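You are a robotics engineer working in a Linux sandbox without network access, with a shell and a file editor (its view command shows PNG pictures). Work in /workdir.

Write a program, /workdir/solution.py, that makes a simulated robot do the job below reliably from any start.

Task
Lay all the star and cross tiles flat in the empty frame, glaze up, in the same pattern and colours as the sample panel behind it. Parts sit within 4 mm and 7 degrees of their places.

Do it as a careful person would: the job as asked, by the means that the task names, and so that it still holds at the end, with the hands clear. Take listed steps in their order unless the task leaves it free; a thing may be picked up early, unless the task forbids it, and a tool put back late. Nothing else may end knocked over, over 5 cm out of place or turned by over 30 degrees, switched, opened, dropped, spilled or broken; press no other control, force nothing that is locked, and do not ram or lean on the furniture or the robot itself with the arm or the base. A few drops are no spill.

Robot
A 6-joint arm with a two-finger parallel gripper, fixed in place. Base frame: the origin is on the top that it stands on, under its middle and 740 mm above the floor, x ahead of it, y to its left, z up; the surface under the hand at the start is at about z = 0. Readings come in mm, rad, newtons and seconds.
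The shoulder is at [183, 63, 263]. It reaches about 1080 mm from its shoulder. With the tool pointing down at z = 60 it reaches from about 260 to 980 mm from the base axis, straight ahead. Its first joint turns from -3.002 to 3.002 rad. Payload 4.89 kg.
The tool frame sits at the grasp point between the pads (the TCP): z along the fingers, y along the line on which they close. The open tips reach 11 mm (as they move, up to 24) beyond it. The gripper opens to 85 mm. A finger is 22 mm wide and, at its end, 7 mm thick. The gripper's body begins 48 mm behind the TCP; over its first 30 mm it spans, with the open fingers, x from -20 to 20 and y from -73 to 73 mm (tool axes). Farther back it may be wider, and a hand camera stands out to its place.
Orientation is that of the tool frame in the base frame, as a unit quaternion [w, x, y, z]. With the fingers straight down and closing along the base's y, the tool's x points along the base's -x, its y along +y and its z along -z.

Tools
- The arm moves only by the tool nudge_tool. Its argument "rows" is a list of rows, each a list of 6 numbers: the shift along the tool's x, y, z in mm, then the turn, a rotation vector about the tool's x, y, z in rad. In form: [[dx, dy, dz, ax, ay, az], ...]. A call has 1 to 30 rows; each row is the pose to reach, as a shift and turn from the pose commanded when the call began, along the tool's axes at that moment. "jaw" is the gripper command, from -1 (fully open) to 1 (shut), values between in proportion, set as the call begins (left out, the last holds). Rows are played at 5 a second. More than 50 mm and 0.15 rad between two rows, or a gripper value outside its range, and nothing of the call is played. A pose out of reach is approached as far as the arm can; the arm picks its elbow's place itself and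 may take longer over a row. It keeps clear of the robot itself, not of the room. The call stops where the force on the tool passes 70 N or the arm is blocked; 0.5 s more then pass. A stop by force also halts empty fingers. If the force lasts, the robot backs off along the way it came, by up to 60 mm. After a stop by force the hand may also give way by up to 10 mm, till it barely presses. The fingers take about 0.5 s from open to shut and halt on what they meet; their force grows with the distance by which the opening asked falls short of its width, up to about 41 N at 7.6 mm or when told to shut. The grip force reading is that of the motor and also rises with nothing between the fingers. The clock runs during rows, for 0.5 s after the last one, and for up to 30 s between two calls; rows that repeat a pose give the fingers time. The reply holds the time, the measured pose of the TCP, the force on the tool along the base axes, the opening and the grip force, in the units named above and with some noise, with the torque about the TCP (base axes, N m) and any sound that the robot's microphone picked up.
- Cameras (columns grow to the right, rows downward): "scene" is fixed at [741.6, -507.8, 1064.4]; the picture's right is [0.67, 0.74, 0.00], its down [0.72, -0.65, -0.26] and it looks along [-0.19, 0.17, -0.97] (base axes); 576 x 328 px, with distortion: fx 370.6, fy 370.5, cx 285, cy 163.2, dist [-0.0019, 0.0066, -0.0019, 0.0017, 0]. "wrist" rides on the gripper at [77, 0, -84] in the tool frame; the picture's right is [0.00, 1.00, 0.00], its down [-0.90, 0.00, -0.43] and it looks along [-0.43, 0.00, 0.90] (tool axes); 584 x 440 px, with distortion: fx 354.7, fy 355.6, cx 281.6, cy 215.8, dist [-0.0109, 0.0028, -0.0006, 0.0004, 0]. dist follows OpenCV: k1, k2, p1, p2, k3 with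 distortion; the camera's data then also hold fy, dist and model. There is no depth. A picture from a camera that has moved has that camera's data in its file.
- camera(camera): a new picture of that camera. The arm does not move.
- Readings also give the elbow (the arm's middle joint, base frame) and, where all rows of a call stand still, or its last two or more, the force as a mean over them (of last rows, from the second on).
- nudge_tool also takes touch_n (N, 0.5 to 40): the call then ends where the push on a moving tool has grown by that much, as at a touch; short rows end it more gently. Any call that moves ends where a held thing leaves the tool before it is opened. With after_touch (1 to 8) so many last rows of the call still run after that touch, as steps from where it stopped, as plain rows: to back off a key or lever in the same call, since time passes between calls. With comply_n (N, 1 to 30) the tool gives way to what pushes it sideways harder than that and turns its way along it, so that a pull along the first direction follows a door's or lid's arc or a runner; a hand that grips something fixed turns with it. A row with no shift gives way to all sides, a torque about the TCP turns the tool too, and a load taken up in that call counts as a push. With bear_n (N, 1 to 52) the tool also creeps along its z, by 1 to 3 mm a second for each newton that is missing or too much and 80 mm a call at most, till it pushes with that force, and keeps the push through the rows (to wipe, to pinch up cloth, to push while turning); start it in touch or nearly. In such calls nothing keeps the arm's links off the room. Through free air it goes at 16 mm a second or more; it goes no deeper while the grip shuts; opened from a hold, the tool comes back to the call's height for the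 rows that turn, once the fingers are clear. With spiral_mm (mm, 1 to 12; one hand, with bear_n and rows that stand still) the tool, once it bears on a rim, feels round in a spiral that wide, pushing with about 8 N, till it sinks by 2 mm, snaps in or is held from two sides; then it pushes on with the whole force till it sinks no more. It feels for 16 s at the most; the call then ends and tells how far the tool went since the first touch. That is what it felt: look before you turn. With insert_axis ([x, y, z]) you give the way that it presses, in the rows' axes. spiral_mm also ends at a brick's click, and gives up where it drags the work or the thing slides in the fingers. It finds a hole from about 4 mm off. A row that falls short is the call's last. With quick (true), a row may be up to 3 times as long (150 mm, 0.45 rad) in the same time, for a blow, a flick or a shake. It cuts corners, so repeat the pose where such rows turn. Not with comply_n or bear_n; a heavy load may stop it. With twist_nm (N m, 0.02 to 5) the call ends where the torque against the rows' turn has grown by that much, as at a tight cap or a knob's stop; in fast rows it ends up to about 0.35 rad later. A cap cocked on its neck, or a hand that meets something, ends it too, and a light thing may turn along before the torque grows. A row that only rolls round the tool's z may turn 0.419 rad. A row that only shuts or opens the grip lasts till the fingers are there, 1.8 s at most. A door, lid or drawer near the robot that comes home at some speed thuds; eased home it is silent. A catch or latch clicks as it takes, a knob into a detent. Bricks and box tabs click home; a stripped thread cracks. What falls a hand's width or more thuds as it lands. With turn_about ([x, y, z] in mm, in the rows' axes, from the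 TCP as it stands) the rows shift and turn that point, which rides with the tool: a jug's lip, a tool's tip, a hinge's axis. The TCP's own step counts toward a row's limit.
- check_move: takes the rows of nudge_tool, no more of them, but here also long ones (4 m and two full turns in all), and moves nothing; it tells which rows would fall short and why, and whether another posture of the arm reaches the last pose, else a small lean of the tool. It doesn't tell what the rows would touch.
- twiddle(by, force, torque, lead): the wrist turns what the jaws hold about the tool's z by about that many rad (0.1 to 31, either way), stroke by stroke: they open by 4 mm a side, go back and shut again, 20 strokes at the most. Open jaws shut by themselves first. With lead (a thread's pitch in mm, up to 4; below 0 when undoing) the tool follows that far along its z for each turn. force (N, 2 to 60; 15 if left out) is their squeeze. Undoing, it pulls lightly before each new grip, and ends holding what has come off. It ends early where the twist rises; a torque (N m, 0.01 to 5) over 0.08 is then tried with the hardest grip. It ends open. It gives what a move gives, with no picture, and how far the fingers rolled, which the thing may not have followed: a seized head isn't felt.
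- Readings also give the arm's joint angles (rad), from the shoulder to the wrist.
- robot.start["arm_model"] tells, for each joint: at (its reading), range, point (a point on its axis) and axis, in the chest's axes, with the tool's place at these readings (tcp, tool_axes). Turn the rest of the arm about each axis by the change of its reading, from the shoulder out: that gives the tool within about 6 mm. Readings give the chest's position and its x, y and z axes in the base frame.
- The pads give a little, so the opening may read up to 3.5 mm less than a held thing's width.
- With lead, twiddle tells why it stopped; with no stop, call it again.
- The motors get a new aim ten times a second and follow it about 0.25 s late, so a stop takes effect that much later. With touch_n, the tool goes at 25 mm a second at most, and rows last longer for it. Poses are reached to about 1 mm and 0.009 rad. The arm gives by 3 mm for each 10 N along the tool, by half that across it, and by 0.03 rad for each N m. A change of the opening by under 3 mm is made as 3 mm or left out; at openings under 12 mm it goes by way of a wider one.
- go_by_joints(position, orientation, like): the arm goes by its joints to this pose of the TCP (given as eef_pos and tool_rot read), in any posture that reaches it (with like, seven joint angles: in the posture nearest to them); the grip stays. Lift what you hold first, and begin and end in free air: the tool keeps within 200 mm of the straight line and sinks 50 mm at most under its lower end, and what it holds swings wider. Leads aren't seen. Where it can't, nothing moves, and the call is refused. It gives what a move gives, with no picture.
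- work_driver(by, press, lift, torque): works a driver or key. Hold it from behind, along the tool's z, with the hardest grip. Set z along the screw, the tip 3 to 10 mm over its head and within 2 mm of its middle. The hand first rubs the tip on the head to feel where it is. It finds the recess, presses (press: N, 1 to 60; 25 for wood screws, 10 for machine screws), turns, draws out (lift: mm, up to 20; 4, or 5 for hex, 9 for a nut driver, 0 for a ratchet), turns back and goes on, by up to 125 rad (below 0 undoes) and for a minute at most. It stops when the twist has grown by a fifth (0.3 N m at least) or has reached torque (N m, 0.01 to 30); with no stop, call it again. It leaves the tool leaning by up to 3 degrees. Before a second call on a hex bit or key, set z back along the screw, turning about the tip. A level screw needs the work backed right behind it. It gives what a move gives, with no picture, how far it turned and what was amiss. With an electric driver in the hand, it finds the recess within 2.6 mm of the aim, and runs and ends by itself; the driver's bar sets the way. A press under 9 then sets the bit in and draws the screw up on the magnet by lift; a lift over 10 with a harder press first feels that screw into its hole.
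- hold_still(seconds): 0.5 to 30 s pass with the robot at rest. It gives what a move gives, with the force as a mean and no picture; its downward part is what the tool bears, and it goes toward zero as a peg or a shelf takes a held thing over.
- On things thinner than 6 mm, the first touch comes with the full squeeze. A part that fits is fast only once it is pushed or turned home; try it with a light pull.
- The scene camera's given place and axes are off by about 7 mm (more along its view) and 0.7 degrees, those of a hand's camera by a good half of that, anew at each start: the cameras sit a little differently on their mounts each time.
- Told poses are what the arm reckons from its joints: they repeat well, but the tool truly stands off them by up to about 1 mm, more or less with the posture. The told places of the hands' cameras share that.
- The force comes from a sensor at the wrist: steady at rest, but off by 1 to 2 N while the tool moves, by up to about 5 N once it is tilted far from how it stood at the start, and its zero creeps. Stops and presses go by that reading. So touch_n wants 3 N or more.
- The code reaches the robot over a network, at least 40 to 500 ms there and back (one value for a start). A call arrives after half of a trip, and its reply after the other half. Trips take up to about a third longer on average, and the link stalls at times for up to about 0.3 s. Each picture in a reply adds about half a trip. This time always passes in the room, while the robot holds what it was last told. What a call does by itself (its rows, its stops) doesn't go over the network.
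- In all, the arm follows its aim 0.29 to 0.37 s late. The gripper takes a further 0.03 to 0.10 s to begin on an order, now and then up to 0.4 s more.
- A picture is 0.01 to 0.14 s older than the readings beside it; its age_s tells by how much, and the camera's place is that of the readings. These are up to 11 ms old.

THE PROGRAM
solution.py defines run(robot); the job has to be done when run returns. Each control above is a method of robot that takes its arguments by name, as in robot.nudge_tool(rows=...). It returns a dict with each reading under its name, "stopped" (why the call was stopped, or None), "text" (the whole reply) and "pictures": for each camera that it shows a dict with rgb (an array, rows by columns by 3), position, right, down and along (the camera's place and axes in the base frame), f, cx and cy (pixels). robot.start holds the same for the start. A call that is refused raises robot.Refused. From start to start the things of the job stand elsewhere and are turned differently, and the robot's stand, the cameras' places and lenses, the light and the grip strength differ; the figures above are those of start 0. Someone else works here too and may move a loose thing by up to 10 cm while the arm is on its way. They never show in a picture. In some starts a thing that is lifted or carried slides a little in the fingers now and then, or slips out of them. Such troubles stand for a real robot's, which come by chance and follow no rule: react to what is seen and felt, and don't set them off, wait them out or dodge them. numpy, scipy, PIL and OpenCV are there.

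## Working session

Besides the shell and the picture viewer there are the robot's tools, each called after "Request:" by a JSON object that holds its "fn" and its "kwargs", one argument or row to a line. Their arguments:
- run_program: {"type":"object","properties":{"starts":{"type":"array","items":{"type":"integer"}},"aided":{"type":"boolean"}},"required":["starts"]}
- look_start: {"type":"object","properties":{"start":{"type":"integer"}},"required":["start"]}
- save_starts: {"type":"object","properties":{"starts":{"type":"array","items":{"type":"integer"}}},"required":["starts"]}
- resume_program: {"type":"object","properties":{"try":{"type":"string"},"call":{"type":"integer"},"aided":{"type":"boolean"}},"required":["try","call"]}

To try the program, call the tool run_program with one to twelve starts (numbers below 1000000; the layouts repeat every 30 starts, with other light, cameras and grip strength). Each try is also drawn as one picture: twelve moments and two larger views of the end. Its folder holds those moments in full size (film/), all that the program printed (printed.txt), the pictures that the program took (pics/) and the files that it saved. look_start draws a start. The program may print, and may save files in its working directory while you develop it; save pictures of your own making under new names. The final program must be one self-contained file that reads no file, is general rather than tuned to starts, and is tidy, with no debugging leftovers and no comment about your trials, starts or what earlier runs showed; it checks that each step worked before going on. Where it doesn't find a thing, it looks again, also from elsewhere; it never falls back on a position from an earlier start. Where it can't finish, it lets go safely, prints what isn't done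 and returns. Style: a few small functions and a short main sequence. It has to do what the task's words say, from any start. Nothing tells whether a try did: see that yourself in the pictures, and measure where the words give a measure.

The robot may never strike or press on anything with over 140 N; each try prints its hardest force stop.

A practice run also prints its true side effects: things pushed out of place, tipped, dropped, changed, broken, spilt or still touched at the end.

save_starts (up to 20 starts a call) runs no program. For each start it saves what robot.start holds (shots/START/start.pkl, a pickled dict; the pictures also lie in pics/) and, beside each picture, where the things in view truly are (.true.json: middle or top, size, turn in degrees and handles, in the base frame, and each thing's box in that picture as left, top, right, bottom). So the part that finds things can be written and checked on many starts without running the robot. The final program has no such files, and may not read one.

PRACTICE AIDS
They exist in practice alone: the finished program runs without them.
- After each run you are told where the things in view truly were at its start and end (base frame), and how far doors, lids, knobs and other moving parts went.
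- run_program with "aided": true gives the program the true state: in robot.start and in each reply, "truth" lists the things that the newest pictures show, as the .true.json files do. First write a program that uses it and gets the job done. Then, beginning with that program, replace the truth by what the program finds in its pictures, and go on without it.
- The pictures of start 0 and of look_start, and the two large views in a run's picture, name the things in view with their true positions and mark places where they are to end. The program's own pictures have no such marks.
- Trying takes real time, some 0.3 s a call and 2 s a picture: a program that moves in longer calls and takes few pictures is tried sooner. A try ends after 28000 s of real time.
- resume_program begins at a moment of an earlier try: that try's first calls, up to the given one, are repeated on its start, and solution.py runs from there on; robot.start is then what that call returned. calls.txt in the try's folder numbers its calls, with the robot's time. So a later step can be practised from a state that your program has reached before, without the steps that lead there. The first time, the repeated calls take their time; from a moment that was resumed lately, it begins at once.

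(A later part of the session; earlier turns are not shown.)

View /workdir/my/sheet.png

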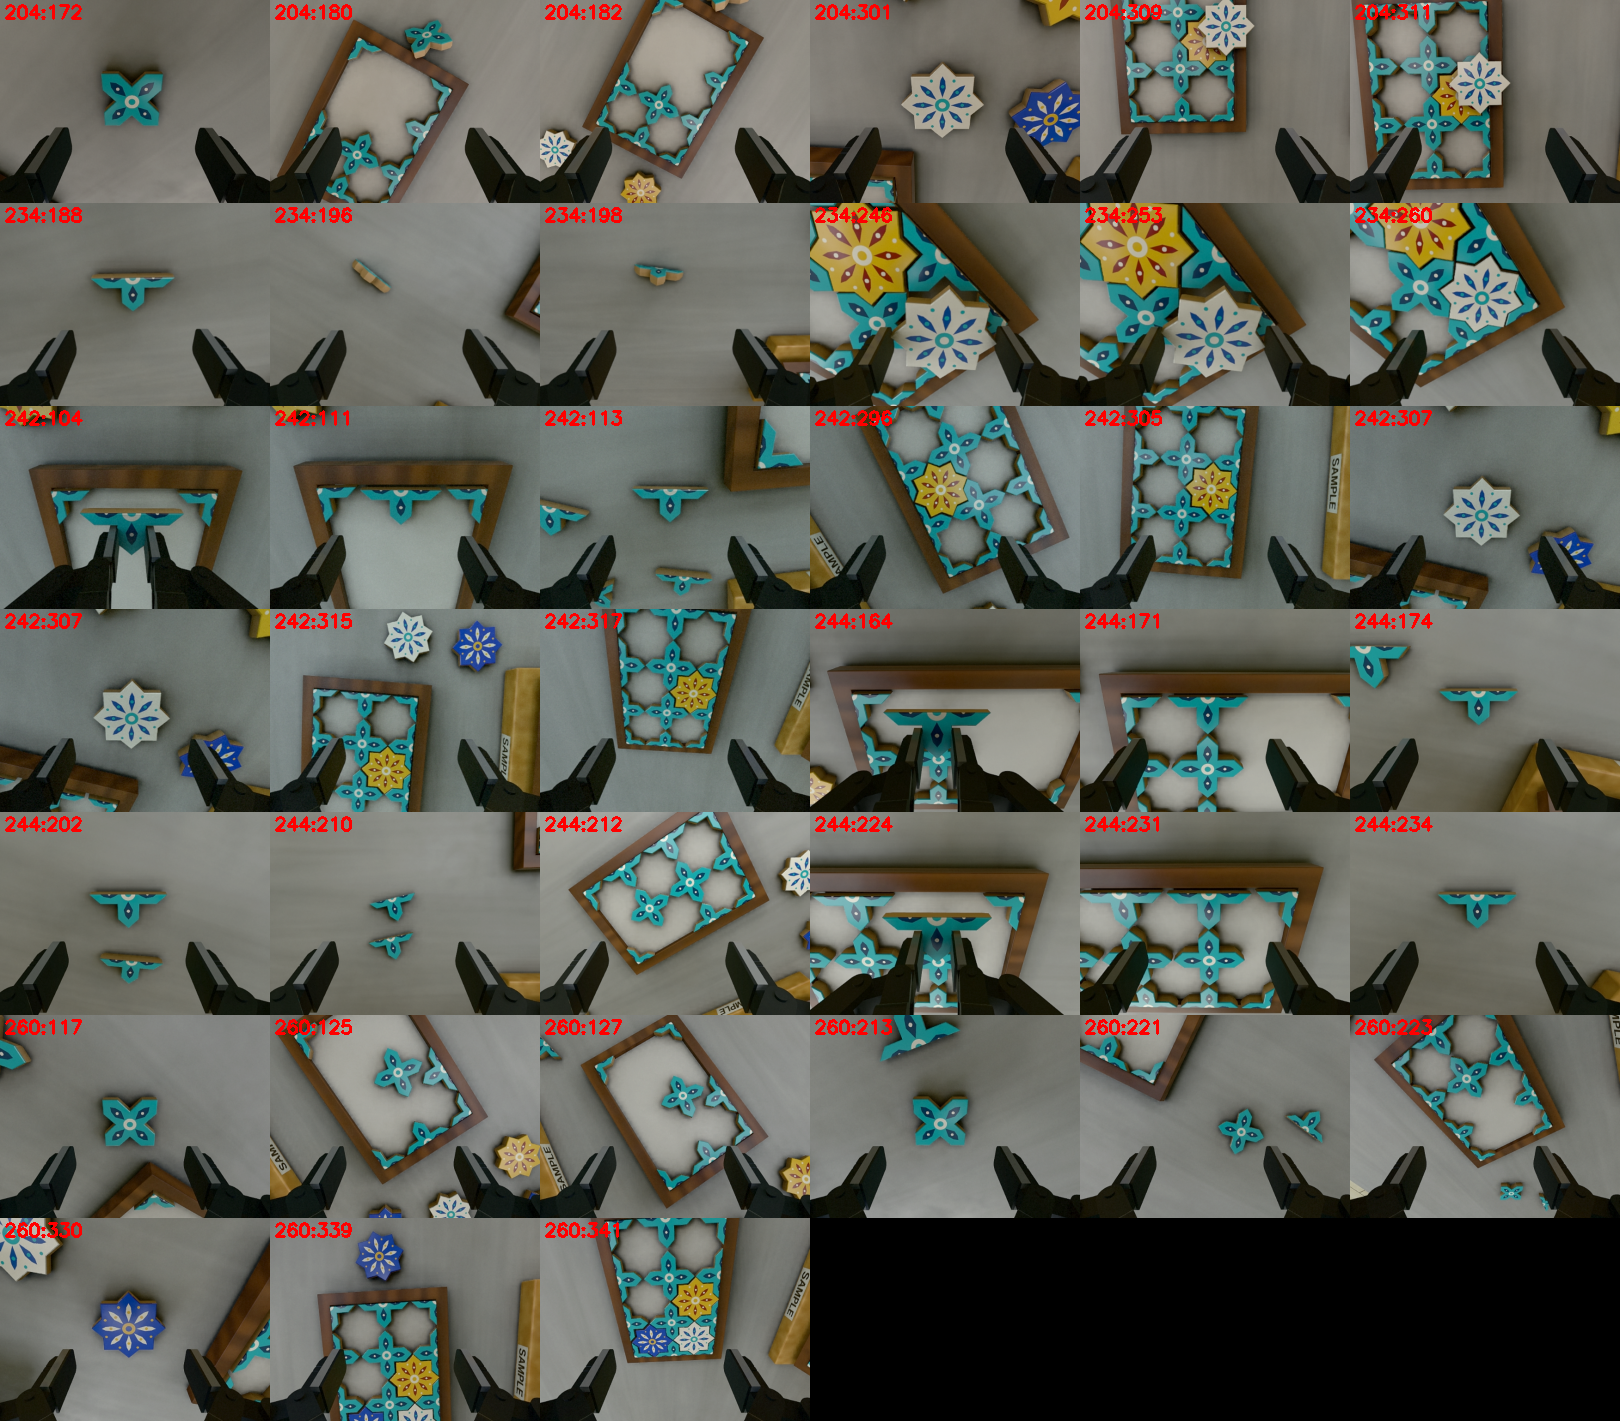

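```bash
cd /workdir && sed -n 284,306p runs/056_start242/calls.txt && cmp solution.py my/solution_final_v15.py && cat > solution.py <<'E'
def run(robot):
    print(robot.start["stopped"])
    print(robot.start["text"])
    robot.camera(camera="scene")
    robot.camera(camera="wrist")
E
```

```text
284 547.4 s camera
285 549.2 s nudge_tool
286 550.4 s nudge_tool
287 552.6 s nudge_tool
288 555.2 s nudge_tool
289 556.3 s nudge_tool
290 556.9 s camera
291 559.3 s nudge_tool
292 560.0 s camera
293 561.9 s nudge_tool
294 562.5 s camera
295 564.8 s nudge_tool
296 565.4 s camera
297 571.8 s nudge_tool
298 573.9 s nudge_tool
299 575.2 s nudge_tool
300 577.9 s nudge_tool
301 579.2 s hold_still
302 581.5 s nudge_tool
303 583.2 s nudge_tool
304 585.0 s nudge_tool
305 585.6 s camera
306 591.4 s nudge_tool
```

Request:
{"fn": "resume_program", "kwargs": {
  "try": "runs/056_start242",
  "call": 300
}}

```text
start 242: the program ran to its end; ended at 579 s after 2 calls; force stops 0; side effects: tp star11 is still touched; picture: runs/057_start242/film.png
truly, at the start (base frame, mm): tile frame middle [278.0, -537.0, 13.0], turned -94.0 degrees; corner tile middle [433.0, -427.0, 7.0], turned -64.0 degrees; corner tile middle [470.0, -502.0, 7.0], turned -103.0 degrees; corner tile middle [428.0, -581.0, 7.0], turned -78.0 degrees; corner tile middle [427.0, -654.0, 7.0], turned -88.0 degrees; edge tile middle [313.0, -739.0, 7.0], turned -83.0 degrees; edge tile middle [377.0, -740.0, 7.0], turned -100.0 degrees; edge tile middle [500.0, -744.0, 7.0], turned -107.0 degrees; edge tile middle [266.0, -901.0, 7.0], turned -74.0 degrees; edge tile middle [374.0, -872.0, 7.0], turned -115.0 degrees; edge tile middle [511.0, -864.0, 7.0], turned -68.0 degrees; white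 star tile middle [302.0, -191.0, 7.0], turned -84.0 degrees; yellow star tile middle [200.0, -318.0, 7.0], turned -106.0 degrees; blue star tile middle [458.0, -345.0, 7.0], turned -86.0 degrees; blue star tile middle [190.0, -161.0, 7.0], turned -103.0 degrees; yellow star tile middle [448.0, -178.0, 7.0], turned -68.0 degrees
truly, at the end (base frame, mm): tile frame middle [278.0, -537.0, 13.0], turned -94.0 degrees; corner tile middle [211.0, -633.0, 23.0], turned -4.0 degrees; corner tile middle [330.0, -641.0, 23.0], turned 86.0 degrees; corner tile middle [345.0, -442.0, 23.0], turned 176.0 degrees; edge tile middle [285.0, -438.0, 23.0], turned 176.0 degrees; edge tile middle [221.0, -492.0, 23.0], turned -95.0 degrees; edge tile middle [215.0, -572.0, 23.0], turned -95.0 degrees; edge tile middle [333.0, -580.0, 23.0], turned 86.0 degrees; edge tile middle [339.0, -500.0, 23.0], turned 85.0 degrees; edge tile middle [269.0, -637.0, 23.0], turned -5.0 degrees; white star tile middle [302.0, -191.0, 7.0], turned -84.0 degrees; yellow star tile middle [315.0, -539.0, 23.0], turned -94.0 degrees; blue star tile middle [458.0, -345.0, 7.0], turned -86.0 degrees; yellow star tile middle [448.0, -178.0, 7.0], turned -68.0 degrees; white star tile middle [353.0, -312.0, 7.0], turned -76.0 degrees; cross tile middle [280.0, -496.0, 23.0], turned -95.0 degrees
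stopped in row 8: the force on the tool changed by as much as was asked; the commanded pose now lies on the row's line, as far along as the tool got
time_s: 577.9
eef_pos: [313.5, -538.5, 53.6]
tool_rot: [0.0, 0.814, 0.581, 0.001]
ft_force: [0.2, -0.2, 0.4]
torque: [0.05, 0.02, 0.01]
opening: 0.0
grip_force: 34.5
joint angles: [-1.358, 0.616, 0.0, 1.885, 2.499, 1.569, 0.541]
elbow: [119.2, -238.9, 609.9]
joints allow a turn about the tool's z of: [2.443, -3.491]
chest position: [-0.0, -0.0, 263.1]
chest axes: [[1.0, 0.0, 0.0], [0.0, 1.0, 0.0], [0.0, 0.0, 1.0]]
stopped in row 8: the force on the tool changed by as much as was asked; the commanded pose now lies on the row's line, as far along as the tool got
```

```bash
cd /workdir && cp my/solution_final_v15.py solution.py && ls -d runs/057* && ls runs/057*/pics | tail -6
```

```text
runs/057_start242
348_scene.json
348_scene.png
349_wrist.json
349_wrist.png
```

```bash
cd /workdir && for d in runs/056_start*; do cmp -s solution.py $d/solution.py && echo -n "same " || echo -n "DIFF "; done; echo; python3 my/lint.py; grep -n "open(\|pickle\|imread\|imwrite\|truth\|_log\|TODO\|debug" solution.py; grep -n "print(" solution.py; python3 -c "import solution; print(callable(solution.run))"
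```

```text
same same same same same same same same same same same 
long matches 28
long stand_up 30
1810 lines
169:def footprint(tile):
996:                + [footprint(t) for t in self.tiles if t is not but and norm((middle_of(t) - near)[:2]) < 125])
1398:    top = max([LAID] + [footprint(tile)[1] for tile in bench.tiles]) + 20 * (SYMMETRY[held.kind] == 1)
1518:    cover, low, (x, y, _) = lifted(footprint(tile)[0]), body_of(tile)[:, 2].min(), middle_of(tile)
1790:        print("Not done: no tile was laid.")
1795:        print("Not done: these tiles aren't in their places:", ", ".join(undone))
1797:        print("All tiles lie in the frame as in the sample.")
1807:        print("Stopped:", reason)
True
```

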